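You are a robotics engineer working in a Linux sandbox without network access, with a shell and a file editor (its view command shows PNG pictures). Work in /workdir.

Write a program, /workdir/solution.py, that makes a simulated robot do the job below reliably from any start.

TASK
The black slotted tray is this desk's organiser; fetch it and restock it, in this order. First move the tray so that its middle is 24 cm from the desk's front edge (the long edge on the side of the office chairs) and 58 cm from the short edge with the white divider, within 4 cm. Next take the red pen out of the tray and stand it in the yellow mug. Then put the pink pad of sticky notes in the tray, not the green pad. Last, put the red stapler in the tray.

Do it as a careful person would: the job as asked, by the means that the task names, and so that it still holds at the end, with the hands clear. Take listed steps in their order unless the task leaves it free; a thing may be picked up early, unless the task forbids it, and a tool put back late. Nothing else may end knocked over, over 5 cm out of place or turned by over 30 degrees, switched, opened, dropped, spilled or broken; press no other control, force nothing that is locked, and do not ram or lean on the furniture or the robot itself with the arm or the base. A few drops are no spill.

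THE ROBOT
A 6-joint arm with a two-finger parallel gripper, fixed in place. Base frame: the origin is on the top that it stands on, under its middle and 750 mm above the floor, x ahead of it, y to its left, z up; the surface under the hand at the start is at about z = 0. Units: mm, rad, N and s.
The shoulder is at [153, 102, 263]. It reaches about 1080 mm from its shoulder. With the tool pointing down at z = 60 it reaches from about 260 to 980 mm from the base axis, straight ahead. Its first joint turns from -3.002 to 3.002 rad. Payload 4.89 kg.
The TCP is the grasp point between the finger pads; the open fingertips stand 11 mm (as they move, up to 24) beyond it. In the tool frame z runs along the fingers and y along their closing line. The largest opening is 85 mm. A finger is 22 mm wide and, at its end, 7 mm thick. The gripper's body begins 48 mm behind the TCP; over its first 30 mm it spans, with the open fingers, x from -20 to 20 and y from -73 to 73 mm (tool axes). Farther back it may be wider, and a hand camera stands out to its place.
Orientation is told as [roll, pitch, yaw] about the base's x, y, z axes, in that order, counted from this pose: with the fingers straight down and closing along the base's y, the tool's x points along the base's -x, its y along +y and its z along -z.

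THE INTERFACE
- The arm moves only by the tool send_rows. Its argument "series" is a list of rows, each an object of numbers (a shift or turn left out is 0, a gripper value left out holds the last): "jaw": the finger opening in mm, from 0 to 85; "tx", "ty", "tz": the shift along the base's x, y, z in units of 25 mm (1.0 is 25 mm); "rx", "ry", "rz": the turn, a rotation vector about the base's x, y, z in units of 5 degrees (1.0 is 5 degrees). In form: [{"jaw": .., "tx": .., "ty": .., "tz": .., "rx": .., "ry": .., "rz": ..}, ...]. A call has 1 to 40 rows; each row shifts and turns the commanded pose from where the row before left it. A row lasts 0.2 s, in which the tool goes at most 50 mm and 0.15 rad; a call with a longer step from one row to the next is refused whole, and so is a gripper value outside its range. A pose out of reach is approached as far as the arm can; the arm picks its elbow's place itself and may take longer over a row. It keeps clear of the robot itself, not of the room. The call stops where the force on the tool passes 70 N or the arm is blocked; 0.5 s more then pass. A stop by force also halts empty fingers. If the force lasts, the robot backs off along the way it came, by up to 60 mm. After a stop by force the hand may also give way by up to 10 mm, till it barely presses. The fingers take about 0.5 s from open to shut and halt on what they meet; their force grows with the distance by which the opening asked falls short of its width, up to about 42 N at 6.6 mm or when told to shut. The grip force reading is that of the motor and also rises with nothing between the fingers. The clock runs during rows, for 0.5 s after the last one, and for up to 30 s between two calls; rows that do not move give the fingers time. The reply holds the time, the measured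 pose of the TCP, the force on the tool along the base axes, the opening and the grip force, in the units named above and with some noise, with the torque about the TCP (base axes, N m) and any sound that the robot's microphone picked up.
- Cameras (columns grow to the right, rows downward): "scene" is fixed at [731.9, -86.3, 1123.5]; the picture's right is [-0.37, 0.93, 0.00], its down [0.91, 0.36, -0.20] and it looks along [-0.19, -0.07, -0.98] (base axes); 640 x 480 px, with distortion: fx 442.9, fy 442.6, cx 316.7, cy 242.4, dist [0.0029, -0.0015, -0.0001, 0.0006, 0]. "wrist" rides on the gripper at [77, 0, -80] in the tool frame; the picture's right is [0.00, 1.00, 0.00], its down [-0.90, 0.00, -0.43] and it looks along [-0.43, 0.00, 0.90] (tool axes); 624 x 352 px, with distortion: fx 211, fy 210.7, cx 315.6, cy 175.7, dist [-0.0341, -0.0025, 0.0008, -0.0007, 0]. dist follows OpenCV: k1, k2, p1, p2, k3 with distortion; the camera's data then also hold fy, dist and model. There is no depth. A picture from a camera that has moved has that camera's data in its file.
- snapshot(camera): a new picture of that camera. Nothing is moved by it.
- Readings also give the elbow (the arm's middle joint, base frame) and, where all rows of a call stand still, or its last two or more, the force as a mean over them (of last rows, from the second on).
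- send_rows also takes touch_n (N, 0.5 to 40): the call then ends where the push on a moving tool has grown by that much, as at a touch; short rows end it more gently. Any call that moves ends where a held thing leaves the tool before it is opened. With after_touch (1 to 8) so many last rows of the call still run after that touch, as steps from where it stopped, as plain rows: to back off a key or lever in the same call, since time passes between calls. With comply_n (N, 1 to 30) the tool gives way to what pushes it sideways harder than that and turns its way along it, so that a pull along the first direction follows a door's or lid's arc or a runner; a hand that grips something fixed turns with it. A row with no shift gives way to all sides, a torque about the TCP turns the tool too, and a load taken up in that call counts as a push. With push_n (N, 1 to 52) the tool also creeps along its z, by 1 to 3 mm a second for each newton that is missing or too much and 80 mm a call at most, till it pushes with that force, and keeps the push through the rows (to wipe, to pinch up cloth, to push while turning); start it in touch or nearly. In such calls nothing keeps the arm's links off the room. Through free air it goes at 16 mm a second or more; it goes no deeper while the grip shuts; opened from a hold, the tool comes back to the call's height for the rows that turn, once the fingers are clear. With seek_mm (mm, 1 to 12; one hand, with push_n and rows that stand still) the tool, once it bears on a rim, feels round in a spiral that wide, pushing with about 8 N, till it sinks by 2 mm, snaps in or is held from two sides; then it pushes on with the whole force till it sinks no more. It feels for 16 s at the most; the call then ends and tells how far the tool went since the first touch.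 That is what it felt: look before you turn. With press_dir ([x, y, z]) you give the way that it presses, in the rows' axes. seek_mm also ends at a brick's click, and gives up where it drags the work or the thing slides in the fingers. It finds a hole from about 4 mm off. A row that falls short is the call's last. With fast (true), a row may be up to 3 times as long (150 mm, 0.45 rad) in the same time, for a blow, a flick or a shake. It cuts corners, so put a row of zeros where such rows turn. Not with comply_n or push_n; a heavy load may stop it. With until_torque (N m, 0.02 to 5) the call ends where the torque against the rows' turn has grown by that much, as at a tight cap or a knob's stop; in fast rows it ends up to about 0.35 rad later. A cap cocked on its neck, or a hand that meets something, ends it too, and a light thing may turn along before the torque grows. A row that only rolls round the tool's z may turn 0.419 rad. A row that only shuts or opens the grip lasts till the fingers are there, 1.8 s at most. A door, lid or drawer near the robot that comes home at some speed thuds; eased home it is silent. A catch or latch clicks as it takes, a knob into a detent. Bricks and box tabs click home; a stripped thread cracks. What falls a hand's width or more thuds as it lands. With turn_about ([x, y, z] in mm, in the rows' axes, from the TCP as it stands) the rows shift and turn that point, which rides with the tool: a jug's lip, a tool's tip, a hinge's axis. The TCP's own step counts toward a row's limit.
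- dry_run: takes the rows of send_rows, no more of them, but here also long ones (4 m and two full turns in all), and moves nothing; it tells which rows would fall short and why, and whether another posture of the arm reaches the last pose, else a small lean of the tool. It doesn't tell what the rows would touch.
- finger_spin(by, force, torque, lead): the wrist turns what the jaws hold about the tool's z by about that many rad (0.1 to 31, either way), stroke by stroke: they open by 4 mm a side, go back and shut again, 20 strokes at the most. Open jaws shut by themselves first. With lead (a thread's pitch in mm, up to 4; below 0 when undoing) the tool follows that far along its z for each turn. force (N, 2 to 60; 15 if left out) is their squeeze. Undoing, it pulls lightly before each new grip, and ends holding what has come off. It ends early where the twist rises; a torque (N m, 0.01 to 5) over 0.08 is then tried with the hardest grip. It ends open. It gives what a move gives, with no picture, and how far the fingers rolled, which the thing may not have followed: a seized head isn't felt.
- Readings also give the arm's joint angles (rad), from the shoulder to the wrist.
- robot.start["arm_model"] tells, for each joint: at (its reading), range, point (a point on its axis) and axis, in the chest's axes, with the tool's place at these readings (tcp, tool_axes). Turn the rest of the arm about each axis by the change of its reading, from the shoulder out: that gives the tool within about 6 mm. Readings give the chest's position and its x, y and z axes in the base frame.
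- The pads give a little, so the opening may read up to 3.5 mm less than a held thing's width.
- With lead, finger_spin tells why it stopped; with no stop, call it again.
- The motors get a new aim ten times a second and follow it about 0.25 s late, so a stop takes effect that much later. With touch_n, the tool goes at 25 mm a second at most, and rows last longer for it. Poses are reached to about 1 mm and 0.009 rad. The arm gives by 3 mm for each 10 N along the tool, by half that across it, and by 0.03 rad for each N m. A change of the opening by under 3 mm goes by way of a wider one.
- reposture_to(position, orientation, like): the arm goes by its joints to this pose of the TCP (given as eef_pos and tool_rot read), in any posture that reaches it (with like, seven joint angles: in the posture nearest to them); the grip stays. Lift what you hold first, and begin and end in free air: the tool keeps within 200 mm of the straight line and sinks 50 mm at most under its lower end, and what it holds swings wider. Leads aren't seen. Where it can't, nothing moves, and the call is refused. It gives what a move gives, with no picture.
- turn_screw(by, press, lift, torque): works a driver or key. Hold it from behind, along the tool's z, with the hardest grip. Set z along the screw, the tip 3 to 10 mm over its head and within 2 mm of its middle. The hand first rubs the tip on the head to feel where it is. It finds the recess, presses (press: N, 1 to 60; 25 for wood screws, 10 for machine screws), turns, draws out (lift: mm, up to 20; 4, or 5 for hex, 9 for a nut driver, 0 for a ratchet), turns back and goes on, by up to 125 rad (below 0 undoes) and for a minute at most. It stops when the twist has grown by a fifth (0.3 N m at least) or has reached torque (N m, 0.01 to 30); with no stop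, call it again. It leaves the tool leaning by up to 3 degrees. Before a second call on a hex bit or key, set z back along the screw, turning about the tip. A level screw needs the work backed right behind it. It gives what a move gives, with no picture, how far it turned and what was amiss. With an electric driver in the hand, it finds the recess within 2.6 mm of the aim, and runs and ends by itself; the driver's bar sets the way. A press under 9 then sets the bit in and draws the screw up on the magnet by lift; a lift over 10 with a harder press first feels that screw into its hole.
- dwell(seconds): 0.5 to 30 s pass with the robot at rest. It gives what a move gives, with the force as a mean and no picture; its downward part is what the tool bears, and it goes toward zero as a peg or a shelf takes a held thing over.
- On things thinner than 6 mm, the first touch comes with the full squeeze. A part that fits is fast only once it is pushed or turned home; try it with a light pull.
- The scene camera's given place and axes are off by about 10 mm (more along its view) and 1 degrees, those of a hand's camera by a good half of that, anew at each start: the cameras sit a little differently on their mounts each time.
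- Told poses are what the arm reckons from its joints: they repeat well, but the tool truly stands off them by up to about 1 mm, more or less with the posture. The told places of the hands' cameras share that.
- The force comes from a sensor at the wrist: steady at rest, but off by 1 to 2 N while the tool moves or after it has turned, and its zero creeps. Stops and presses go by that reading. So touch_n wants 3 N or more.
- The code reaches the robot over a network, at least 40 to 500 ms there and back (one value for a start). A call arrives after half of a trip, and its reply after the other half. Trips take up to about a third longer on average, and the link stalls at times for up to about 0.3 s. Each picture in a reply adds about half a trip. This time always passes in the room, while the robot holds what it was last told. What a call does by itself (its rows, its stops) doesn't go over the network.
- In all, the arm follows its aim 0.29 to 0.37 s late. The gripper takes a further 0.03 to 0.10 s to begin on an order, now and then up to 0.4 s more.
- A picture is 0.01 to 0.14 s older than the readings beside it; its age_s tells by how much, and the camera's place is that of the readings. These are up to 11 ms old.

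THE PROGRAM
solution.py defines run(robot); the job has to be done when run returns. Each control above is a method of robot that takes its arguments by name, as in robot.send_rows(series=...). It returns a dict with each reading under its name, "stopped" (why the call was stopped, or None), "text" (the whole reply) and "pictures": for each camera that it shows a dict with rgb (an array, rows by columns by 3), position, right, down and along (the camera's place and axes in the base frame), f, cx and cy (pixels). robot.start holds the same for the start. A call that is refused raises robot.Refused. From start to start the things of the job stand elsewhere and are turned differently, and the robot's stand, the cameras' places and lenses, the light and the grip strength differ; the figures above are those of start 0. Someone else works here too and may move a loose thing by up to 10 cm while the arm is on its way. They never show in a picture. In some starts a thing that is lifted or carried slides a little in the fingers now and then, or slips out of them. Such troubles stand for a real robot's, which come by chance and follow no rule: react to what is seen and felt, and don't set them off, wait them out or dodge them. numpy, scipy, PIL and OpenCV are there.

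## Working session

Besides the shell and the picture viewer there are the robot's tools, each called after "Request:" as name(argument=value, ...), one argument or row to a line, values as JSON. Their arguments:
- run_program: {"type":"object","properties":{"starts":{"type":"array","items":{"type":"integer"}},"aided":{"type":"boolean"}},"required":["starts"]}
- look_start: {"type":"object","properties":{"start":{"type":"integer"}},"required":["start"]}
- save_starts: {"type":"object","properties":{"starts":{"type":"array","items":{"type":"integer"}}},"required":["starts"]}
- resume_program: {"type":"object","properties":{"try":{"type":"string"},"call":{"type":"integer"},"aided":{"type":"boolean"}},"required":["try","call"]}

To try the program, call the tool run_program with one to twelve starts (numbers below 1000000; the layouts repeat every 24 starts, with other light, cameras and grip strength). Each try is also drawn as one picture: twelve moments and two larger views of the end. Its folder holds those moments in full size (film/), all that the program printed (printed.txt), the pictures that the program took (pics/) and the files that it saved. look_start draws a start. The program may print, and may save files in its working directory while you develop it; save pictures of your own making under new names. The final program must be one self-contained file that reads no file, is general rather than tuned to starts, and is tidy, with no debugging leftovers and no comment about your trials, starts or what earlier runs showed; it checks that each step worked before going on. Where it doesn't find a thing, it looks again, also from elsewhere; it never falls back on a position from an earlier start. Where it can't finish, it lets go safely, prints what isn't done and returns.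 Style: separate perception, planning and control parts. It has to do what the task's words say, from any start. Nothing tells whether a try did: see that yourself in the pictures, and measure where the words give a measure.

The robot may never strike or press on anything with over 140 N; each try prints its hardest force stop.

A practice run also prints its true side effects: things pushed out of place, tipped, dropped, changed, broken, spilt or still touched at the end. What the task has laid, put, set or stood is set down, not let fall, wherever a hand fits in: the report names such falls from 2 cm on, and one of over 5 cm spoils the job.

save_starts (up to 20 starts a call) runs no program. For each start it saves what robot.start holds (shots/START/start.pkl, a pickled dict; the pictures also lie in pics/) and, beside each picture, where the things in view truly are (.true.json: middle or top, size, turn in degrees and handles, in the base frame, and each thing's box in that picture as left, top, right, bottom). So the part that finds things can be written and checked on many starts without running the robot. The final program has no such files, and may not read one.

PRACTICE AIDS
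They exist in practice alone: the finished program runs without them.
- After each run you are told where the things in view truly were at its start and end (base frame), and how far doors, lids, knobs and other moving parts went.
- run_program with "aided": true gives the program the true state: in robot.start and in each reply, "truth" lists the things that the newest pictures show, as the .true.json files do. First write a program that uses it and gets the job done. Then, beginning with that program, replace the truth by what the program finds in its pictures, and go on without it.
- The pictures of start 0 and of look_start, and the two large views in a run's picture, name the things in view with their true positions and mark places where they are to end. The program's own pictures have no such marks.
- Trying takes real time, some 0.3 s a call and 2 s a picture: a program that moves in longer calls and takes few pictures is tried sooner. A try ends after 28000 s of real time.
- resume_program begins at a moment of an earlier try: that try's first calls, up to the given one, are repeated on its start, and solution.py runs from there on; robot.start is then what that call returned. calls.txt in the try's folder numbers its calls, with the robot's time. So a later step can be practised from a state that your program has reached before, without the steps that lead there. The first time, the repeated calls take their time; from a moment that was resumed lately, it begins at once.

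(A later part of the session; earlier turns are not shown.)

Request:
run_program(
  starts=[40,41,42,43,44,45,46,47,48,49,50,51],
  aided=true,
)

```text
start 40: the program ran to its end; ended at 351 s after 222 calls; force stops 0; side effects: none; picture: runs/020_start40/film.png
truly, at the start (base frame, mm): letter tray middle [716.0, -217.0, 33.0], turned 45.0 degrees; spare desk top [513.0, -293.0, 0.0], turned -45.0 degrees; pen middle [716.0, -217.0, 9.0], turned -45.0 degrees; mug middle [509.0, 26.0, 48.0], turned 81.0 degrees; sticky notes middle [732.0, -542.0, 5.0], turned 31.0 degrees; letter tray top [716.0, -217.0, 4.0], turned 45.0 degrees; stapler middle [619.0, -613.0, 16.0], turned 117.0 degrees; sticky notes middle [497.0, -535.0, 5.0], turned -45.0 degrees
truly, at the end (base frame, mm): letter tray middle [346.0, -249.0, 33.0], turned 58.0 degrees; spare desk top [513.0, -293.0, 0.0], turned -45.0 degrees; pen middle [489.0, 25.0, 75.0], turned -44.0 degrees; mug middle [509.0, 26.0, 48.0], turned 81.0 degrees; sticky notes middle [287.0, -212.0, 9.0], turned 58.0 degrees; letter tray top [346.0, -249.0, 4.0], turned 58.0 degrees; stapler middle [413.0, -294.0, 20.0], turned 58.0 degrees; stapler arm middle [414.0, -293.0, 45.0], turned to -0.0 degrees (shut 0.0, open 9.0); sticky notes middle [497.0, -535.0, 5.0], turned -45.0 degrees
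truly, parts that move: stapler arm turns from 0 (shut) to 9 (open) degrees: -0 at the start, -0 to -0 on the way, -0 at the end; cable flap turns from 0 (shut) to 88 (open) degrees: 37 at the start, 37 to 37 on the way, 37 at the end
The job is done.

start 41: the program ran to its end; ended at 314 s after 214 calls; force stops 0; side effects: none; picture: runs/020_start41/film.png
truly, at the start (base frame, mm): letter tray middle [701.0, -233.0, 33.0], turned 45.0 degrees; spare desk top [513.0, -293.0, 0.0], turned -45.0 degrees; pen middle [701.0, -233.0, 9.0], turned -45.0 degrees; mug middle [426.0, 120.0, 48.0], turned -76.0 degrees; sticky notes middle [537.0, -451.0, 5.0], turned -2.0 degrees; letter tray top [701.0, -233.0, 4.0], turned 45.0 degrees; stapler middle [854.0, -542.0, 16.0], turned -157.0 degrees; sticky notes middle [482.0, -551.0, 5.0], turned -45.0 degrees
truly, at the end (base frame, mm): letter tray middle [349.0, -249.0, 33.0], turned 57.0 degrees; spare desk top [513.0, -293.0, 0.0], turned -45.0 degrees; pen middle [405.0, 156.0, 75.0], turned -52.0 degrees; mug middle [426.0, 120.0, 48.0], turned -76.0 degrees; sticky notes middle [290.0, -212.0, 9.0], turned 57.0 degrees; letter tray top [349.0, -249.0, 4.0], turned 57.0 degrees; stapler middle [416.0, -293.0, 20.0], turned -123.0 degrees; stapler arm middle [415.0, -294.0, 45.0], turned to -0.0 degrees (shut 0.0, open 9.0); sticky notes middle [482.0, -551.0, 5.0], turned -45.0 degrees
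truly, parts that move: stapler arm turns from 0 (shut) to 9 (open) degrees: -0 at the start, -0 to -0 on the way, -0 at the end; cable flap turns from 0 (shut) to 88 (open) degrees: 37 at the start, 37 to 37 on the way, 37 at the end
The job is done.

start 42: the program ran to its end; ended at 346 s after 230 calls; force stops 0; side effects: none; picture: runs/020_start42/film.png
truly, at the start (base frame, mm): letter tray middle [707.0, -311.0, 33.0], turned 45.0 degrees; spare desk top [513.0, -293.0, 0.0], turned -45.0 degrees; pen middle [707.0, -311.0, 9.0], turned -45.0 degrees; mug middle [425.0, 134.0, 48.0], turned -97.0 degrees; sticky notes middle [513.0, -407.0, 5.0], turned -135.0 degrees; letter tray top [707.0, -311.0, 4.0], turned 45.0 degrees; stapler middle [704.0, -797.0, 16.0], turned 123.0 degrees
truly, at the end (base frame, mm): letter tray middle [345.0, -250.0, 33.0], turned 57.0 degrees; spare desk top [513.0, -293.0, 0.0], turned -45.0 degrees; pen middle [418.0, 171.0, 74.0], turned -61.0 degrees; mug middle [425.0, 134.0, 48.0], turned -97.0 degrees; sticky notes middle [285.0, -212.0, 9.0], turned -123.0 degrees; letter tray top [345.0, -250.0, 4.0], turned 57.0 degrees; stapler middle [399.0, -286.0, 20.0], turned 148.0 degrees; stapler arm middle [398.0, -285.0, 45.0], turned to -0.0 degrees (shut 0.0, open 9.0); sticky notes middle [488.0, -629.0, 5.0], turned -45.0 degrees
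truly, parts that move: stapler arm turns from 0 (shut) to 9 (open) degrees: -0 at the start, -0 to -0 on the way, -0 at the end; cable flap turns from 0 (shut) to 88 (open) degrees: 37 at the start, 37 to 37 on the way, 37 at the end
The job is done.

start 43: the program ran to its end; ended at 402 s after 255 calls; force stops 0; side effects: none; picture: runs/020_start43/film.png
truly, at the start (base frame, mm): letter tray middle [617.0, -220.0, 33.0], turned 45.0 degrees; spare desk top [513.0, -293.0, 0.0], turned -45.0 degrees; pen middle [617.0, -220.0, 9.0], turned -45.0 degrees; mug middle [557.0, 104.0, 48.0], turned -25.0 degrees; sticky notes middle [277.0, -456.0, 5.0], turned 8.0 degrees; letter tray top [617.0, -220.0, 4.0], turned 45.0 degrees; stapler middle [772.0, -552.0, 16.0], turned 99.0 degrees; sticky notes middle [398.0, -539.0, 5.0], turned -45.0 degrees
truly, at the end (base frame, mm): letter tray middle [348.0, -247.0, 33.0], turned 57.0 degrees; spare desk top [513.0, -293.0, 0.0], turned -45.0 degrees; pen middle [524.0, 129.0, 75.0], turned -54.0 degrees; mug middle [557.0, 104.0, 48.0], turned -25.0 degrees; sticky notes middle [290.0, -211.0, 9.0], turned 57.0 degrees; letter tray top [348.0, -247.0, 4.0], turned 57.0 degrees; stapler middle [416.0, -293.0, 20.0], turned 57.0 degrees; stapler arm middle [416.0, -292.0, 45.0], turned to -0.0 degrees (shut 0.0, open 9.0); sticky notes middle [398.0, -539.0, 5.0], turned -45.0 degrees
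truly, parts that move: stapler arm turns from 0 (shut) to 9 (open) degrees: -0 at the start, -0 to 8.3 on the way, -0 at the end; cable flap turns from 0 (shut) to 88 (open) degrees: 37 at the start, 37 to 37 on the way, 37 at the end
put stapler in tray: fingers met something on their way round stapler.
The job is done.

start 44: the program ran to its end; ended at 422 s after 220 calls; force stops 0; side effects: none; picture: runs/020_start44/film.png
truly, at the start (base frame, mm): letter tray middle [665.0, -198.0, 33.0], turned 45.0 degrees; spare desk top [548.0, -258.0, 0.0], turned -45.0 degrees; pen middle [665.0, -198.0, 9.0], turned -45.0 degrees; mug middle [303.0, 89.0, 48.0], turned 21.0 degrees; sticky notes middle [515.0, -605.0, 5.0], turned 118.0 degrees; letter tray top [665.0, -198.0, 4.0], turned 45.0 degrees; stapler middle [780.0, -534.0, 16.0], turned 87.0 degrees; sticky notes middle [446.0, -516.0, 5.0], turned -45.0 degrees
truly, at the end (base frame, mm): letter tray middle [376.0, -214.0, 33.0], turned 45.0 degrees; spare desk top [548.0, -258.0, 0.0], turned -45.0 degrees; pen middle [263.0, 88.0, 75.0], turned -14.0 degrees; mug middle [303.0, 89.0, 48.0], turned 21.0 degrees; sticky notes middle [328.0, -166.0, 9.0], turned 135.0 degrees; letter tray top [376.0, -214.0, 4.0], turned 45.0 degrees; stapler middle [433.0, -273.0, 20.0], turned 45.0 degrees; stapler arm middle [434.0, -272.0, 45.0], turned to -0.0 degrees (shut 0.0, open 9.0); sticky notes middle [446.0, -516.0, 5.0], turned -45.0 degrees
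truly, parts that move: stapler arm turns from 0 (shut) to 9 (open) degrees: -0 at the start, -0 to -0 on the way, -0 at the end; cable flap turns from 0 (shut) to 88 (open) degrees: 37 at the start, 37 to 37 on the way, 37 at the end
The job is done.

start 45: the program ran to its end; ended at 416 s after 293 calls; force stops 0; side effects: none; picture: runs/020_start45/film.png
truly, at the start (base frame, mm): letter tray middle [753.0, -109.0, 33.0], turned 45.0 degrees; spare desk top [513.0, -223.0, 0.0], turned -45.0 degrees; pen middle [753.0, -109.0, 10.0], turned -45.0 degrees; mug middle [405.0, 65.0, 48.0], turned -114.0 degrees; sticky notes middle [836.0, -376.0, 5.0], turned -51.0 degrees; letter tray top [753.0, -109.0, 5.0], turned 45.0 degrees; stapler middle [677.0, -469.0, 16.0], turned -30.0 degrees
truly, at the end (base frame, mm): letter tray middle [356.0, -168.0, 33.0], turned 73.0 degrees; spare desk top [513.0, -223.0, 0.0], turned -45.0 degrees; pen middle [392.0, 95.0, 75.0], turned -31.0 degrees; mug middle [405.0, 65.0, 48.0], turned -114.0 degrees; sticky notes middle [330.0, -169.0, 9.0], turned -107.0 degrees; letter tray top [356.0, -168.0, 4.0], turned 73.0 degrees; stapler middle [430.0, -199.0, 20.0], turned -107.0 degrees; stapler arm middle [429.0, -200.0, 45.0], turned to -0.0 degrees (shut 0.0, open 9.0); sticky notes middle [534.0, -428.0, 5.0], turned -45.0 degrees
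truly, parts that move: stapler arm turns from 0 (shut) to 9 (open) degrees: -0 at the start, -0 to 0.1 on the way, -0 at the end; cable flap turns from 0 (shut) to 88 (open) degrees: 37 at the start, 37 to 37 on the way, 37 at the end
put pink pad in tray: fingers met something on their way round pink pad.
put stapler in tray: stapler has slid in fingers.
The job is done.

start 46: the program ran to its end; ended at 349 s after 216 calls; force stops 0; side effects: none; picture: runs/020_start46/film.png
truly, at the start (base frame, mm): letter tray middle [726.0, -208.0, 33.0], turned 45.0 degrees; spare desk top [513.0, -293.0, 0.0], turned -45.0 degrees; pen middle [726.0, -208.0, 9.0], turned -45.0 degrees; mug middle [517.0, 144.0, 48.0], turned -112.0 degrees; sticky notes middle [572.0, -433.0, 5.0], turned -105.0 degrees; letter tray top [726.0, -208.0, 4.0], turned 45.0 degrees; stapler middle [666.0, -623.0, 16.0], turned -178.0 degrees
truly, at the end (base frame, mm): letter tray middle [350.0, -251.0, 33.0], turned 57.0 degrees; spare desk top [513.0, -293.0, 0.0], turned -45.0 degrees; pen middle [505.0, 176.0, 75.0], turned -42.0 degrees; mug middle [517.0, 144.0, 48.0], turned -112.0 degrees; sticky notes middle [291.0, -214.0, 9.0], turned -123.0 degrees; letter tray top [350.0, -251.0, 4.0], turned 57.0 degrees; stapler middle [416.0, -296.0, 20.0], turned 57.0 degrees; stapler arm middle [416.0, -295.0, 45.0], turned to -0.0 degrees (shut 0.0, open 9.0); sticky notes middle [506.0, -526.0, 5.0], turned -45.0 degrees
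truly, parts that move: stapler arm turns from 0 (shut) to 9 (open) degrees: -0 at the start, -0 to -0 on the way, -0 at the end; cable flap turns from 0 (shut) to 88 (open) degrees: 37 at the start, 37 to 37 on the way, 37 at the end
The job is done.

start 47: the program ran to its end; ended at 1144 s after 800 calls; force stops 0; side effects: stapler tipped; green notes was pushed out of place; picture: runs/020_start47/film.png
truly, at the start (base frame, mm): letter tray middle [735.0, -198.0, 33.0], turned 45.0 degrees; spare desk top [548.0, -258.0, 0.0], turned -45.0 degrees; pen middle [735.0, -198.0, 9.0], turned -45.0 degrees; mug middle [485.0, 121.0, 48.0], turned -43.0 degrees; sticky notes middle [820.0, -503.0, 5.0], turned -126.0 degrees; letter tray top [735.0, -198.0, 4.0], turned 45.0 degrees; stapler middle [658.0, -701.0, 16.0], turned -22.0 degrees
truly, at the end (base frame, mm): letter tray middle [318.0, -127.0, 33.0], turned 35.0 degrees; spare desk top [548.0, -258.0, 0.0], turned -45.0 degrees; pen middle [462.0, 155.0, 75.0], turned -70.0 degrees; mug middle [485.0, 121.0, 48.0], turned -43.0 degrees; sticky notes middle [257.0, -86.0, 9.0], turned 125.0 degrees; letter tray top [318.0, -127.0, 4.0], turned 35.0 degrees; stapler middle [460.0, -303.0, 19.0], turned -137.0 degrees; stapler arm middle [476.0, -322.0, 18.0], turned to -0.0 degrees (shut 0.0, open 9.0); sticky notes middle [436.0, -469.0, 5.0], turned 21.0 degrees
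truly, parts that move: stapler arm turns from 0 (shut) to 9 (open) degrees: -0 at the start, -0 to -0 on the way, -0 at the end; cable flap turns from 0 (shut) to 88 (open) degrees: 37 at the start, 37 to 37 on the way, 37 at the end
put pink pad in tray: pink pad is not between fingers.
put stapler in tray: stapler touched down 27 mm early.
put stapler in tray: arm finds no way there.
put stapler in tray: arm finds no way there.
put stapler in tray: arm finds no way there.
put stapler in tray: arm finds no way there.
put stapler in tray: arm finds no way there.
put stapler in tray: arm finds no way there.
put stapler in tray: arm finds no way there.
put stapler in tray: arm finds no way there.
put stapler in tray: arm finds no way there.
put stapler in tray: arm finds no way there.
Stopping: could not put stapler in tray.
Not done: put stapler in tray.

start 48: the program ran to its end; ended at 345 s after 254 calls; force stops 0; side effects: none; picture: runs/020_start48/film.png
truly, at the start (base frame, mm): letter tray middle [759.0, -174.0, 33.0], turned 45.0 degrees; spare desk top [548.0, -258.0, 0.0], turned -45.0 degrees; pen middle [759.0, -174.0, 9.0], turned -45.0 degrees; mug middle [520.0, 109.0, 48.0], turned -52.0 degrees; sticky notes middle [611.0, -417.0, 5.0], turned 175.0 degrees; letter tray top [759.0, -174.0, 4.0], turned 45.0 degrees; stapler middle [719.0, -594.0, 16.0], turned -145.0 degrees
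truly, at the end (base frame, mm): letter tray middle [375.0, -214.0, 33.0], turned 41.0 degrees; spare desk top [548.0, -258.0, 0.0], turned -45.0 degrees; pen middle [487.0, 134.0, 75.0], turned -26.0 degrees; mug middle [520.0, 109.0, 48.0], turned -52.0 degrees; sticky notes middle [329.0, -162.0, 9.0], turned 132.0 degrees; letter tray top [375.0, -214.0, 4.0], turned 41.0 degrees; stapler middle [428.0, -275.0, 20.0], turned 41.0 degrees; stapler arm middle [430.0, -274.0, 45.0], turned to -0.0 degrees (shut 0.0, open 9.0); sticky notes middle [540.0, -493.0, 5.0], turned -45.0 degrees
truly, parts that move: stapler arm turns from 0 (shut) to 9 (open) degrees: -0 at the start, -0 to -0 on the way, -0 at the end; cable flap turns from 0 (shut) to 88 (open) degrees: 37 at the start, 37 to 37 on the way, 37 at the end
The job is done.

start 49: the program ran to its end; ended at 404 s after 284 calls; force stops 0; side effects: none; picture: runs/020_start49/film.png
truly, at the start (base frame, mm): letter tray middle [692.0, -241.0, 33.0], turned 45.0 degrees; spare desk top [513.0, -293.0, 0.0], turned -45.0 degrees; pen middle [692.0, -241.0, 9.0], turned -45.0 degrees; mug middle [472.0, 142.0, 48.0], turned 62.0 degrees; sticky notes middle [569.0, -658.0, 5.0], turned -95.0 degrees; letter tray top [692.0, -241.0, 4.0], turned 45.0 degrees; stapler middle [625.0, -513.0, 16.0], turned -27.0 degrees
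truly, at the end (base frame, mm): letter tray middle [349.0, -250.0, 33.0], turned 57.0 degrees; spare desk top [513.0, -293.0, 0.0], turned -45.0 degrees; pen middle [445.0, 143.0, 75.0], turned -44.0 degrees; mug middle [472.0, 142.0, 48.0], turned 62.0 degrees; sticky notes middle [291.0, -212.0, 9.0], turned -33.0 degrees; letter tray top [349.0, -250.0, 4.0], turned 57.0 degrees; stapler middle [416.0, -294.0, 20.0], turned -123.0 degrees; stapler arm middle [415.0, -296.0, 45.0], turned to -0.0 degrees (shut 0.0, open 9.0); sticky notes middle [473.0, -559.0, 5.0], turned -45.0 degrees
truly, parts that move: stapler arm turns from 0 (shut) to 9 (open) degrees: -0 at the start, -0 to -0 on the way, -0 at the end; cable flap turns from 0 (shut) to 88 (open) degrees: 37 at the start, 37 to 37 on the way, 37 at the end
put pink pad in tray: fingers met something on their way round pink pad.
The job is done.

start 50: the program ran to its end; ended at 422 s after 320 calls; force stops 0; side effects: none; picture: runs/020_start50/film.png
truly, at the start (base frame, mm): letter tray middle [665.0, -268.0, 33.0], turned 45.0 degrees; spare desk top [548.0, -258.0, 0.0], turned -45.0 degrees; pen middle [665.0, -268.0, 9.0], turned -45.0 degrees; mug middle [426.0, 88.0, 48.0], turned 97.0 degrees; sticky notes middle [477.0, -466.0, 5.0], turned 56.0 degrees; letter tray top [665.0, -268.0, 4.0], turned 45.0 degrees; stapler middle [586.0, -628.0, 16.0], turned -72.0 degrees
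truly, at the end (base frame, mm): letter tray middle [373.0, -213.0, 33.0], turned 41.0 degrees; spare desk top [548.0, -258.0, 0.0], turned -45.0 degrees; pen middle [406.0, 82.0, 76.0], turned -28.0 degrees; mug middle [426.0, 88.0, 48.0], turned 97.0 degrees; sticky notes middle [327.0, -161.0, 9.0], turned 41.0 degrees; letter tray top [373.0, -213.0, 4.0], turned 41.0 degrees; stapler middle [426.0, -272.0, 20.0], turned -139.0 degrees; stapler arm middle [425.0, -273.0, 45.0], turned to -0.0 degrees (shut 0.0, open 9.0); sticky notes middle [446.0, -587.0, 5.0], turned -45.0 degrees
truly, parts that move: stapler arm turns from 0 (shut) to 9 (open) degrees: -0 at the start, -0 to -0 on the way, -0 at the end; cable flap turns from 0 (shut) to 88 (open) degrees: 37 at the start, 37 to 37 on the way, 37 at the end
stand red pen in mug: pen slipped out of fingers.
stand red pen in mug: pen slipped out of fingers.
stand red pen in mug: pen has shifted in fingers.
put pink pad in tray: fingers met something on their way round pink pad.
put pink pad in tray: pink pad slipped out of fingers.
The job is done.

start 51: the program ran to its end; ended at 317 s after 219 calls; force stops 0; side effects: none; picture: runs/020_start51/film.png
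truly, at the start (base frame, mm): letter tray middle [605.0, -328.0, 33.0], turned 45.0 degrees; spare desk top [477.0, -329.0, 0.0], turned -45.0 degrees; pen middle [605.0, -328.0, 9.0], turned -45.0 degrees; mug middle [427.0, 32.0, 48.0], turned 180.0 degrees; sticky notes middle [253.0, -494.0, 5.0], turned 117.0 degrees; letter tray top [605.0, -328.0, 4.0], turned 45.0 degrees; stapler middle [528.0, -575.0, 16.0], turned 74.0 degrees; sticky notes middle [386.0, -646.0, 5.0], turned -45.0 degrees; stapler arm middle [529.0, -573.0, 41.0], turned to -0.0 degrees (shut 0.0, open 9.0)
truly, at the end (base frame, mm): letter tray middle [318.0, -299.0, 33.0], turned 53.0 degrees; spare desk top [477.0, -329.0, 0.0], turned -45.0 degrees; pen middle [429.0, 50.0, 75.0], turned -51.0 degrees; mug middle [427.0, 32.0, 48.0], turned 180.0 degrees; sticky notes middle [264.0, -257.0, 9.0], turned 143.0 degrees; letter tray top [318.0, -299.0, 4.0], turned 53.0 degrees; stapler middle [382.0, -349.0, 20.0], turned 53.0 degrees; stapler arm middle [382.0, -348.0, 45.0], turned to -0.0 degrees (shut 0.0, open 9.0); sticky notes middle [386.0, -646.0, 5.0], turned -45.0 degrees
truly, parts that move: stapler arm turns from 0 (shut) to 9 (open) degrees: -0 at the start, -0 to 0.6 on the way, -0 at the end; cable flap turns from 0 (shut) to 88 (open) degrees: 37 at the start, 37 to 37 on the way, 37 at the end
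The job is done.
```

```bash
cd /workdir && ./ev 020; ./lg 020_start47 "approach stapler" 75 210 | grep -v "^snap.*stapler $"
```

```text
020_start40
020_start41
020_start42
020_start43 MOVE:stapler82@307.8
020_start44
020_start45 MOVE:stickynotes87@261.5 sunk:stap27/33
020_start46
020_start47 MOVE:stickynotes84@219.1 sunk:stap2/30 sunk:stap2/31 sunk:stap2/30 sunk:stap2/31 sunk:stap2/30 sunk:stap2/31 MOVE:stickynotes423@346.9 MOVE:stapler35@346.9 MOVE:stickynotes423@346.9 MOVE:stickynotes423@352.2 MOVE:stickynotes423@352.2 MOVE:stickynotes423@352.2 MOVE:stickynotes423@352.2 MOVE:stickynotes423@356.3 MOVE:stickynotes423@356.3 MOVE:stickynotes423@356.3 MOVE:stickynotes423@356.3 MOVE:stickynotes423@362.9 MOVE:stickynotes423@362.9 MOVE:stickynotes423@362.9 MOVE:stickynotes423@362.9 MOVE:stickynotes423@362.9 MOVE:stickynotes423@362.9 MOVE:stickynotes423@370.8 MOVE:stickynotes423@379.8 MOVE:stickynotes423@379.8 MOVE:stickynotes423@379.8 MOVE:stickynotes423@385.6 MOVE:stickynotes423@385.6 MOVE:stickynotes423@385.6 MOVE:stickynotes423@385.6 MOVE:stickynotes423@391.3 MOVE:stickynotes423@391.3 MOVE:stickynotes423@395.2 MOVE:stickynotes423@395.2 MOVE:stickynotes423@401.9 MOVE:stickynotes423@401.9 MOVE:stickynotes423@401.9 MOVE:stickynotes423@401.9 MOVE:stickynotes423@411.9 MOVE:stickynotes423@421.1 MOVE:stickynotes423@421.1 MOVE:stickynotes423@421.1 MOVE:stickynotes423@422.8 MOVE:stickynotes423@422.8 MOVE:stickynotes423@425.4 MOVE:stickynotes423@425.4 MOVE:stickynotes423@429.4 MOVE:stickynotes423@429.4 MOVE:stickynotes423@436.1 MOVE:stickynotes423@436.1 MOVE:stickynotes423@436.1 MOVE:stickynotes423@436.1 DRY DRY DRY MOVE:stickynotes423@440.3 MOVE:stickynotes423@440.3 MOVE:stickynotes423@444.2 MOVE:stickynotes423@444.2 MOVE:stickynotes423@450.9 MOVE:stickynotes423@450.9 MOVE:stickynotes423@450.9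 MOVE:stickynotes423@450.9 MOVE:stickynotes423@450.9 MOVE:stickynotes423@450.9 MOVE:stickynotes423@458.9 MOVE:stickynotes423@468.1 MOVE:stickynotes423@468.1 MOVE:stickynotes423@468.1 MOVE:stickynotes423@473.8 MOVE:stickynotes423@473.8 MOVE:stickynotes423@473.8 MOVE:stickynotes423@473.8 MOVE:stickynotes423@479.5 MOVE:stickynotes423@479.5 MOVE:stickynotes423@483.4 MOVE:stickynotes423@483.4 MOVE:stickynotes423@490.1 MOVE:stickynotes423@490.1 MOVE:stickynotes423@490.1 MOVE:stickynotes423@490.1 MOVE:stickynotes423@500.0 MOVE:stickynotes423@509.2 MOVE:stickynotes423@510.1 MOVE:stickynotes423@510.1 MOVE:stickynotes423@510.1 MOVE:stickynotes423@510.1 DRY DRY DRY MOVE:stickynotes423@511.5 MOVE:stickynotes423@511.5 MOVE:stickynotes423@514.6 MOVE:stickynotes423@514.6 MOVE:stickynotes423@518.6 MOVE:stickynotes423@518.6 MOVE:stickynotes423@525.3 MOVE:stickynotes423@525.3 MOVE:stickynotes423@525.3 MOVE:stickynotes423@525.3 MOVE:stickynotes423@525.3 MOVE:stickynotes423@525.3 MOVE:stickynotes423@533.3 MOVE:stickynotes423@542.3 MOVE:stickynotes423@542.3 MOVE:stickynotes423@542.3 MOVE:stickynotes423@548.2 MOVE:stickynotes423@548.2 MOVE:stickynotes423@548.2 MOVE:stickynotes423@548.2 MOVE:stickynotes423@554.2 MOVE:stickynotes423@554.2 MOVE:stickynotes423@558.1 MOVE:stickynotes423@558.1 MOVE:stickynotes423@564.8 MOVE:stickynotes423@564.8 MOVE:stickynotes423@564.8 MOVE:stickynotes423@564.8 MOVE:stickynotes423@574.7 MOVE:stickynotes423@583.7 MOVE:stickynotes423@583.7 MOVE:stickynotes423@583.7 MOVE:stickynotes423@585.1 MOVE:stickynotes423@585.1 MOVE:stickynotes423@587.8 MOVE:stickynotes423@587.8 MOVE:stickynotes423@591.8 MOVE:stickynotes423@591.8 MOVE:stickynotes423@598.4 MOVE:stickynotes423@598.4 MOVE:stickynotes423@598.4 MOVE:stickynotes423@598.4 DRY DRY DRY MOVE:stickynotes423@607.1 MOVE:stickynotes423@616.6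 MOVE:stickynotes423@622.4 MOVE:stickynotes423@622.4 MOVE:stickynotes423@627.5 MOVE:stickynotes423@627.5 MOVE:stickynotes423@631.4 MOVE:stickynotes423@631.4 MOVE:stickynotes423@638.0 MOVE:stickynotes423@638.0 MOVE:stickynotes423@638.0 MOVE:stickynotes423@638.0 MOVE:stickynotes423@638.0 MOVE:stickynotes423@638.0 MOVE:stickynotes423@645.8 MOVE:stickynotes423@655.0 MOVE:stickynotes423@655.0 MOVE:stickynotes423@655.0 MOVE:stickynotes423@660.8 MOVE:stickynotes423@660.8 MOVE:stickynotes423@660.8 MOVE:stickynotes423@660.8 MOVE:stickynotes423@666.8 MOVE:stickynotes423@666.8 MOVE:stickynotes423@666.8 MOVE:stickynotes423@666.8 MOVE:stickynotes423@670.6 MOVE:stickynotes423@670.6 MOVE:stickynotes423@670.6 MOVE:stickynotes423@670.6 MOVE:stickynotes423@677.3 MOVE:stickynotes423@677.3 MOVE:stickynotes423@677.3 MOVE:stickynotes423@677.3 MOVE:stickynotes423@687.1 MOVE:stickynotes423@697.2 MOVE:stickynotes423@697.2 MOVE:stickynotes423@697.2 MOVE:stickynotes423@698.6 MOVE:stickynotes423@698.6 MOVE:stickynotes423@701.3 MOVE:stickynotes423@701.3 MOVE:stickynotes423@701.3 MOVE:stickynotes423@701.3 MOVE:stickynotes423@705.2 MOVE:stickynotes423@705.2 MOVE:stickynotes423@705.2 MOVE:stickynotes423@705.2 MOVE:stickynotes423@712.0 MOVE:stickynotes423@712.0 MOVE:stickynotes423@712.0 MOVE:stickynotes423@712.0 DRY DRY DRY MOVE:stickynotes423@716.2 MOVE:stickynotes423@716.2 MOVE:stickynotes423@716.2 MOVE:stickynotes423@716.2 MOVE:stickynotes423@720.1 MOVE:stickynotes423@720.1 MOVE:stickynotes423@720.1 MOVE:stickynotes423@720.1 MOVE:stickynotes423@726.7 MOVE:stickynotes423@726.7 MOVE:stickynotes423@726.7 MOVE:stickynotes423@726.7 MOVE:stickynotes423@726.7 MOVE:stickynotes423@726.7 MOVE:stickynotes423@734.5 MOVE:stickynotes423@743.8 MOVE:stickynotes423@743.8 MOVE:stickynotes423@743.8 MOVE:stickynotes423@749.6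 MOVE:stickynotes423@749.6 MOVE:stickynotes423@749.6 MOVE:stickynotes423@749.6 MOVE:stickynotes423@755.4 MOVE:stickynotes423@755.4 MOVE:stickynotes423@755.4 MOVE:stickynotes423@755.4 MOVE:stickynotes423@759.4 MOVE:stickynotes423@759.4 MOVE:stickynotes423@759.4 MOVE:stickynotes423@759.4 MOVE:stickynotes423@766.1 MOVE:stickynotes423@766.1 MOVE:stickynotes423@766.1 MOVE:stickynotes423@766.1 MOVE:stickynotes423@776.0 MOVE:stickynotes423@786.0 MOVE:stickynotes423@786.0 MOVE:stickynotes423@786.0 MOVE:stickynotes423@789.2 MOVE:stickynotes423@789.2 MOVE:stickynotes423@789.2 MOVE:stickynotes423@789.2 MOVE:stickynotes423@793.1 MOVE:stickynotes423@793.1 MOVE:stickynotes423@793.1 MOVE:stickynotes423@793.1 MOVE:stickynotes423@799.7 MOVE:stickynotes423@799.7 MOVE:stickynotes423@799.7 MOVE:stickynotes423@799.7 DRY DRY DRY MOVE:stickynotes423@803.9 MOVE:stickynotes423@803.9 MOVE:stickynotes423@803.9 MOVE:stickynotes423@803.9 MOVE:stickynotes423@807.8 MOVE:stickynotes423@807.8 MOVE:stickynotes423@807.8 MOVE:stickynotes423@807.8 MOVE:stickynotes423@814.5 MOVE:stickynotes423@814.5 MOVE:stickynotes423@814.5 MOVE:stickynotes423@814.5 MOVE:stickynotes423@814.5 MOVE:stickynotes423@814.5 MOVE:stickynotes423@822.3 MOVE:stickynotes423@831.3 MOVE:stickynotes423@832.2 MOVE:stickynotes423@832.2 MOVE:stickynotes423@832.2 MOVE:stickynotes423@832.2 MOVE:stickynotes423@837.8 MOVE:stickynotes423@837.8 MOVE:stickynotes423@837.8 MOVE:stickynotes423@837.8 MOVE:stickynotes423@843.6 MOVE:stickynotes423@843.6 MOVE:stickynotes423@844.5 MOVE:stickynotes423@844.5 MOVE:stickynotes423@844.5 MOVE:stickynotes423@844.5 MOVE:stickynotes423@848.4 MOVE:stickynotes423@848.4 MOVE:stickynotes423@848.4 MOVE:stickynotes423@848.4 MOVE:stickynotes423@855.0 MOVE:stickynotes423@855.0 MOVE:stickynotes423@855.0 MOVE:stickynotes423@855.0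 MOVE:stickynotes423@865.0 MOVE:stickynotes423@874.2 MOVE:stickynotes423@874.2 MOVE:stickynotes423@874.2 DRY DRY DRY MOVE:stickynotes423@877.6 MOVE:stickynotes423@877.6 MOVE:stickynotes423@877.6 MOVE:stickynotes423@877.6 MOVE:stickynotes423@881.5 MOVE:stickynotes423@881.5 MOVE:stickynotes423@881.5 MOVE:stickynotes423@881.5 MOVE:stickynotes423@888.2 MOVE:stickynotes423@888.2 MOVE:stickynotes423@888.2 MOVE:stickynotes423@888.2 MOVE:stickynotes423@888.2 MOVE:stickynotes423@888.2 MOVE:stickynotes423@896.0 MOVE:stickynotes423@905.2 MOVE:stickynotes423@905.2 MOVE:stickynotes423@905.2 MOVE:stickynotes423@911.1 MOVE:stickynotes423@911.1 MOVE:stickynotes423@911.1 MOVE:stickynotes423@911.1 MOVE:stickynotes423@917.1 MOVE:stickynotes423@917.1 MOVE:stickynotes423@917.1 MOVE:stickynotes423@917.1 MOVE:stickynotes423@921.0 MOVE:stickynotes423@921.0 MOVE:stickynotes423@921.0 MOVE:stickynotes423@921.0 MOVE:stickynotes423@927.7 MOVE:stickynotes423@927.7 MOVE:stickynotes423@927.7 MOVE:stickynotes423@927.7 MOVE:stickynotes423@937.6 MOVE:stickynotes423@946.8 MOVE:stickynotes423@946.8 MOVE:stickynotes423@946.8 MOVE:stickynotes423@948.2 MOVE:stickynotes423@948.2 MOVE:stickynotes423@950.9 MOVE:stickynotes423@950.9 MOVE:stickynotes423@951.8 MOVE:stickynotes423@951.8 MOVE:stickynotes423@951.8 MOVE:stickynotes423@951.8 MOVE:stickynotes423@955.8 MOVE:stickynotes423@955.8 MOVE:stickynotes423@955.8 MOVE:stickynotes423@955.8 MOVE:stickynotes423@962.5 MOVE:stickynotes423@962.5 MOVE:stickynotes423@962.5 MOVE:stickynotes423@962.5 DRY DRY DRY MOVE:stickynotes423@972.7 MOVE:stickynotes423@982.2 MOVE:stickynotes423@982.2 MOVE:stickynotes423@982.2 DRY DRY DRY MOVE:stickynotes423@983.8 MOVE:stickynotes423@983.8 MOVE:stickynotes423@986.7 MOVE:stickynotes423@986.7 MOVE:stickynotes423@986.7 MOVE:stickynotes423@986.7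 MOVE:stickynotes423@990.6 MOVE:stickynotes423@990.6 MOVE:stickynotes423@990.6 MOVE:stickynotes423@990.6 MOVE:stickynotes423@997.1 MOVE:stickynotes423@997.1 MOVE:stickynotes423@997.1 MOVE:stickynotes423@997.1 MOVE:stickynotes423@997.1 MOVE:stickynotes423@997.1 MOVE:stickynotes423@1005.0 MOVE:stickynotes423@1014.2 MOVE:stickynotes423@1014.2 MOVE:stickynotes423@1014.2 MOVE:stickynotes423@1019.8 MOVE:stickynotes423@1019.8 MOVE:stickynotes423@1019.8 MOVE:stickynotes423@1019.8 MOVE:stickynotes423@1025.5 MOVE:stickynotes423@1025.5 MOVE:stickynotes423@1025.5 MOVE:stickynotes423@1025.5 MOVE:stickynotes423@1029.4 MOVE:stickynotes423@1029.4 MOVE:stickynotes423@1029.4 MOVE:stickynotes423@1029.4 MOVE:stickynotes423@1036.1 MOVE:stickynotes423@1036.1 MOVE:stickynotes423@1036.1 MOVE:stickynotes423@1036.1 MOVE:stickynotes423@1046.0 MOVE:stickynotes423@1055.3 MOVE:stickynotes423@1055.3 MOVE:stickynotes423@1055.3 DRY DRY DRY MOVE:stickynotes423@1058.7 MOVE:stickynotes423@1058.7 MOVE:stickynotes423@1059.6 MOVE:stickynotes423@1059.6 MOVE:stickynotes423@1059.6 MOVE:stickynotes423@1059.6 MOVE:stickynotes423@1063.5 MOVE:stickynotes423@1063.5 MOVE:stickynotes423@1063.5 MOVE:stickynotes423@1063.5 MOVE:stickynotes423@1070.1 MOVE:stickynotes423@1070.1 MOVE:stickynotes423@1070.1 MOVE:stickynotes423@1070.1 MOVE:stickynotes423@1070.1 MOVE:stickynotes423@1070.1 MOVE:stickynotes423@1078.0 MOVE:stickynotes423@1087.1 MOVE:stickynotes423@1087.1 MOVE:stickynotes423@1087.1 MOVE:stickynotes423@1093.0 MOVE:stickynotes423@1093.0 MOVE:stickynotes423@1093.0 MOVE:stickynotes423@1093.0 MOVE:stickynotes423@1098.7 MOVE:stickynotes423@1098.7 MOVE:stickynotes423@1098.7 MOVE:stickynotes423@1098.7 MOVE:stickynotes423@1102.6 MOVE:stickynotes423@1102.6 MOVE:stickynotes423@1102.6 MOVE:stickynotes423@1102.6 MOVE:stickynotes423@1109.4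 MOVE:stickynotes423@1109.4 MOVE:stickynotes423@1109.4 MOVE:stickynotes423@1109.4 MOVE:stickynotes423@1119.3 MOVE:stickynotes423@1128.3 MOVE:stickynotes423@1128.3 MOVE:stickynotes423@1128.3 MOVE:stickynotes423@1129.6 MOVE:stickynotes423@1129.6 MOVE:stickynotes423@1132.3 MOVE:stickynotes423@1132.3 MOVE:stickynotes423@1133.2 MOVE:stickynotes423@1133.2 MOVE:stickynotes423@1133.2 MOVE:stickynotes423@1133.2 MOVE:stickynotes423@1137.1 MOVE:stickynotes423@1137.1 MOVE:stickynotes423@1137.1 MOVE:stickynotes423@1137.1 MOVE:stickynotes423@1143.8 MOVE:stickynotes423@1143.8 MOVE:stickynotes423@1143.8 MOVE:stickynotes423@1143.8 DRY DRY DRY
020_start48
020_start49 MOVE:stickynotes57@252.2
020_start50 sunk:pen25/37 MOVE:stickynotes89@282.7
020_start51
approach stapler (658.2,-700.6,0 y158.3) -> ((656,-700,26.4 [0,-6,-22]),62,11,(429,-275,59.4 [0,-6,-139]),(427.2,-276.5,4 y40.9)) mark (374.6,-215.2,0 y-45) [13.4s]
send n=1 t=312.3 (656,-700,104.3 [0,-6,-21]) gap=62.1 g=0 F=[-2.8,-0.8,1.9] 
send n=26 {touch_n: 5} t=318.2 (656,-700,26.5 [0,-6,-21]) gap=62.1 g=0 F=[0.6,0,-0.2] 
confirm stapler m=0.95 d=2
send n=3 t=319.9 (656,-700,26.7 [0,-6,-21]) gap=37.8 g=29 F=[0.6,1.2,-0.3] [0.06,0.05,0.02] 
send n=2 t=321.2 (656,-700,59.4 [0,-6,-22]) gap=37.8 g=29 F=[0.7,-0.5,-2.8] [0.07,0.1,0] 
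sunk stapler 0 true 1 
send n=20 t=326.1 (608,-517,59.9 [-1,-4,-113]) gap=37.1 g=28 F=[2,-0.5,-4.1] [0.1,0.35,-0.02] T:SLID stapler [-3,1,6] [606,-521,43,-114,22] 
sunk stapler 2 true 30 
send n=3 t=327.5 (601,-491,59.5 [-1,-5,-127]) gap=37.1 g=29 F=[2.5,-0.5,-4.3] [0.06,0.45,0.01] T:stickynotes[511,-511,5,-41,0] 
snap 61 w carry:stapler<transfer:stapler<stock:stapler T:stickynotes[309,-180,9,131,0] stickynotes[511,-511,5,-41,0]
sunk stapler 2 true 31 
send n=2 t=328.8 (595,-472,59.7 [0,-6,-136]) gap=37.1 g=28 F=[2.6,-0.1,-3.8] [0.02,0.43,-0.01] T:stickynotes[309,-180,9,131,0] stickynotes[498,-496,5,-28,0] 
snap 62 w carry:stapler<transfer:stapler<stock:stapler T:stickynotes[309,-180,9,131,0] stickynotes[498,-496,5,-28,0]
sunk stapler 2 true 31 
send n=1 t=329.8 (594,-466,59.6 [0,-6,-139]) gap=37.1 g=29 F=[3,-0.1,-4] [0.02,0.46,0.01] T:stickynotes[309,-180,9,131,0] stickynotes[493,-493,5,-24,0] 
snap 63 w carry:stapler<transfer:stapler<stock:stapler T:stickynotes[309,-180,9,131,0] stickynotes[493,-492,5,-24,0]
sunk stapler 2 true 31 
send n=1 t=330.9 (589,-461,58.8 [0,-6,-139]) gap=37.1 g=28 F=[2.3,-0.3,-4.3] [0.05,0.41,-0.01] T:stickynotes[309,-180,9,131,0] stickynotes[488,-490,5,-22,0] 
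snap 64 w carry:stapler<transfer:stapler<stock:stapler T:stickynotes[309,-180,9,131,0] stickynotes[488,-490,5,-22,0]
sunk stapler 2 true 31 
send n=2 t=332.1 (577,-446,59.3 [0,-6,-139]) gap=37.1 g=28 F=[2.9,0.2,-4] [-0.01,0.48,-0.01] T:stickynotes[309,-180,9,131,0] stickynotes[475,-483,5,-13,0] 
snap 65 w carry:stapler<transfer:stapler<stock:stapler T:stickynotes[309,-180,9,131,0] stickynotes[475,-483,5,-13,0]
sunk stapler 2 true 30 
send n=2 t=333.4 (559,-426,59.5 [0,-6,-139]) gap=37.1 g=29 F=[2.9,-0.2,-3.6] [0.07,0.48,0] T:stickynotes[309,-180,9,131,0] stickynotes[459,-474,5,0,0] 
snap 66 w carry:stapler<transfer:stapler<stock:stapler T:stickynotes[309,-180,9,131,0] stickynotes[459,-474,5,0,0]
sunk stapler 2 true 31 
send n=5 t=335.2 (511,-370,59.5 [0,-6,-139]) gap=37.1 g=28 F=[2.5,0,-4.2] [0.01,0.45,0] T:stickynotes[309,-180,9,131,0] stickynotes[436,-469,5,21,0] 
snap 67 w carry:stapler<transfer:stapler<stock:stapler T:stickynotes[309,-180,9,131,0] stickynotes[436,-469,5,21,0]
sunk stapler 2 true 31 
send n=3 t=336.7 (487,-343,59.8 [0,-6,-139]) gap=37.1 g=29 F=[3.2,-0.4,-4.1] [-0.02,0.46,0.02] T:lettertray[365,-200,33,40,0] stickynotes[300,-165,9,130,0] stickynotes[436,-469,5,21,0] 
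snap 68 w carry:stapler<transfer:stapler<stock:stapler T:stickynotes[300,-165,9,130,0] stickynotes[436,-469,5,21,0]
sunk stapler 2 true 30 
send n=6 t=338.7 (429,-275,59.7 [0,-6,-139]) gap=37.1 g=29 F=[2.7,-0.9,-3.5] [0.05,0.45,0.01] T:lettertray[318,-127,33,35,0] stickynotes[257,-87,9,125,0] stickynotes[436,-469,5,21,0] 
snap 69 w carry:stapler<transfer:stapler<stock:stapler T:stickynotes[257,-87,9,125,0] stickynotes[436,-469,5,21,0]
sunk stapler 2 true 31 
send n=12 {touch_n: 6} t=340 (428,-276,57.4 [0,-6,-139]) gap=37.1 g=29 F=[-0.1,0.7,-1.9] [-0.07,-0.05,0.02] row 3: the force on the tool chang T:stickynotes[257,-87,9,125,0] stickynotes[436,-469,5,21,0] 
send n=11 {touch_n: 6} t=341.2 (429,-275,57.1 [0,-6,-139]) gap=37.1 g=29 F=[0,-0.1,-2.3] [0.04,-0.01,-0.03] row 3: the force on the tool chang T:stickynotes[257,-87,9,125,0] stickynotes[436,-469,5,21,0] 
PRINT Trying to put the stapler in the tray: the stapler touched down 27 mm early.
send n=12 {touch_n: 4} t=342.2 (428,-275,57.1 [0,-6,-139]) gap=37.1 g=29 F=[-0.2,0.2,-1.6] [0.01,-0.01,-0.01] row 2: the force on the tool chang T:stickynotes[257,-87,9,125,0] stickynotes[436,-469,5,21,0] 
send n=12 {touch_n: 4} t=343.3 (428,-275,57.2 [0,-6,-139]) gap=37.1 g=29 F=[0.5,-0.2,-2.8] [0.04,0.05,0] row 2: the force on the tool chang T:stickynotes[257,-87,9,125,0] stickynotes[436,-469,5,21,0] 
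send n=2 t=344.6 (429,-275,57.2 [0,-6,-139]) gap=62.7 g=1 F=[1,-0.6,0.2] T:stickynotes[257,-86,9,125,0] stapler[434,-279,23,-138,14] stickynotes[436,-469,5,21,0] 
send n=8 t=346.9 (428,-275,184.1 [0,-6,-139]) gap=62.4 g=0 F=[0.2,-0.1,-0.2] T:stickynotes[257,-86,9,125,0] stapler[460,-303,19,-137,91] stickynotes[436,-469,5,21,0] 
send n=22 t=352.2 (451,-294,199.5 [0,7,-37]) gap=85 g=0 F=[-2.6,0,1.4] T:stickynotes[257,-86,9,125,0] stickynotes[436,-469,5,21,0] 
snap 70 w look_at:stapler<locate:stapler T:stickynotes[257,-86,9,125,0] stickynotes[436,-469,5,21,0]
send n=14 t=356.3 (454,-264,199.4 [0,6,23]) gap=85 g=0 F=[-3.9,0,2.6] T:stickynotes[257,-86,9,125,0] stickynotes[436,-469,5,21,0] 
snap 71 w look_at:stapler<locate:stapler T:stickynotes[257,-86,9,125,0] stickynotes[436,-469,5,21,0]
send n=27 t=362.9 (424,-306,199.1 [0,7,-97]) gap=85 g=0 F=[-0.6,-0.3,0.1] T:stickynotes[257,-86,9,125,0] stickynotes[436,-469,5,21,0] 
snap 72 w look_at:stapler<locate:stapler T:stickynotes[257,-86,9,125,0] stickynotes[436,-469,5,21,0]
snap 73 s <genexpr><leads:stapler<locate:stapler T:stickynotes[257,-86,9,125,0] stickynotes[436,-469,5,21,0]
send n=33 t=370.8 (458,107,375.4 [0,25,34]) gap=85 g=0 F=[-5.4,0.9,2.6] T:stickynotes[257,-86,9,125,0] 
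send n=8 t=373.4 (566,99,319.7 [0,18,60]) gap=85 g=0 F=[-5.6,1.3,3.2] 
send n=27 t=379.8 (649,-378,368.8 [0,20,-45]) gap=85 g=0 F=[-2.4,0.4,1.2] T:stickynotes[436,-469,5,21,0] 
snap 76 w overviews<leads:stapler T:stickynotes[257,-86,9,125,0] stickynotes[436,-469,5,21,0]
send n=24 t=385.6 (614,-491,342.8 [0,15,-135]) gap=85 g=0 F=[-0.4,-0.6,0] T:stickynotes[257,-86,9,125,0] stickynotes[436,-469,5,21,0] 
snap 77 w overviews<leads:stapler T:stickynotes[257,-86,9,125,0] stickynotes[436,-469,5,21,0]
send n=23 t=391.3 (512,-348,199 [0,7,-38]) gap=85 g=0 F=[-2.2,-0.5,1.8] T:stickynotes[257,-86,9,125,0] stickynotes[436,-469,5,21,0] 
send n=14 t=395.2 (516,-318,199.1 [0,6,22]) gap=85 g=0 F=[-3.9,-0.4,2.4] 
snap 79 w look_at:stapler<locate:stapler T:stickynotes[257,-86,9,125,0] stickynotes[436,-469,5,21,0]
send n=27 t=401.9 (484,-360,199.1 [0,7,-97]) gap=85 g=0 F=[-0.2,-0.6,0.9] T:stickynotes[257,-86,9,125,0] stickynotes[436,-469,5,21,0] 
snap 80 w look_at:stapler<locate:stapler T:stickynotes[257,-86,9,125,0] stickynotes[436,-469,5,21,0]
send n=41 t=411.9 (452,22,374.9 [0,25,74]) gap=85 g=0 F=[-6,1.6,3.7] T:stickynotes[257,-86,9,125,0] 
send n=8 t=414.6 (546,6,320.3 [0,18,100]) gap=85 g=0 F=[-5.9,1.7,3.9] 
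send n=28 t=421.1 (675,-449,368 [0,20,-6]) gap=85 g=0 F=[-4.2,1.6,2] T:stickynotes[436,-469,5,21,0] 
snap 83 w overviews<leads:stapler T:stickynotes[257,-86,9,125,0] stickynotes[436,-469,5,21,0]
send n=1 t=422.8 (663,-441,368.3 [0,20,-6]) gap=85 g=0 F=[-4.2,0.5,1.9] T:stickynotes[257,-86,9,125,0] stickynotes[436,-469,5,21,0] 
```

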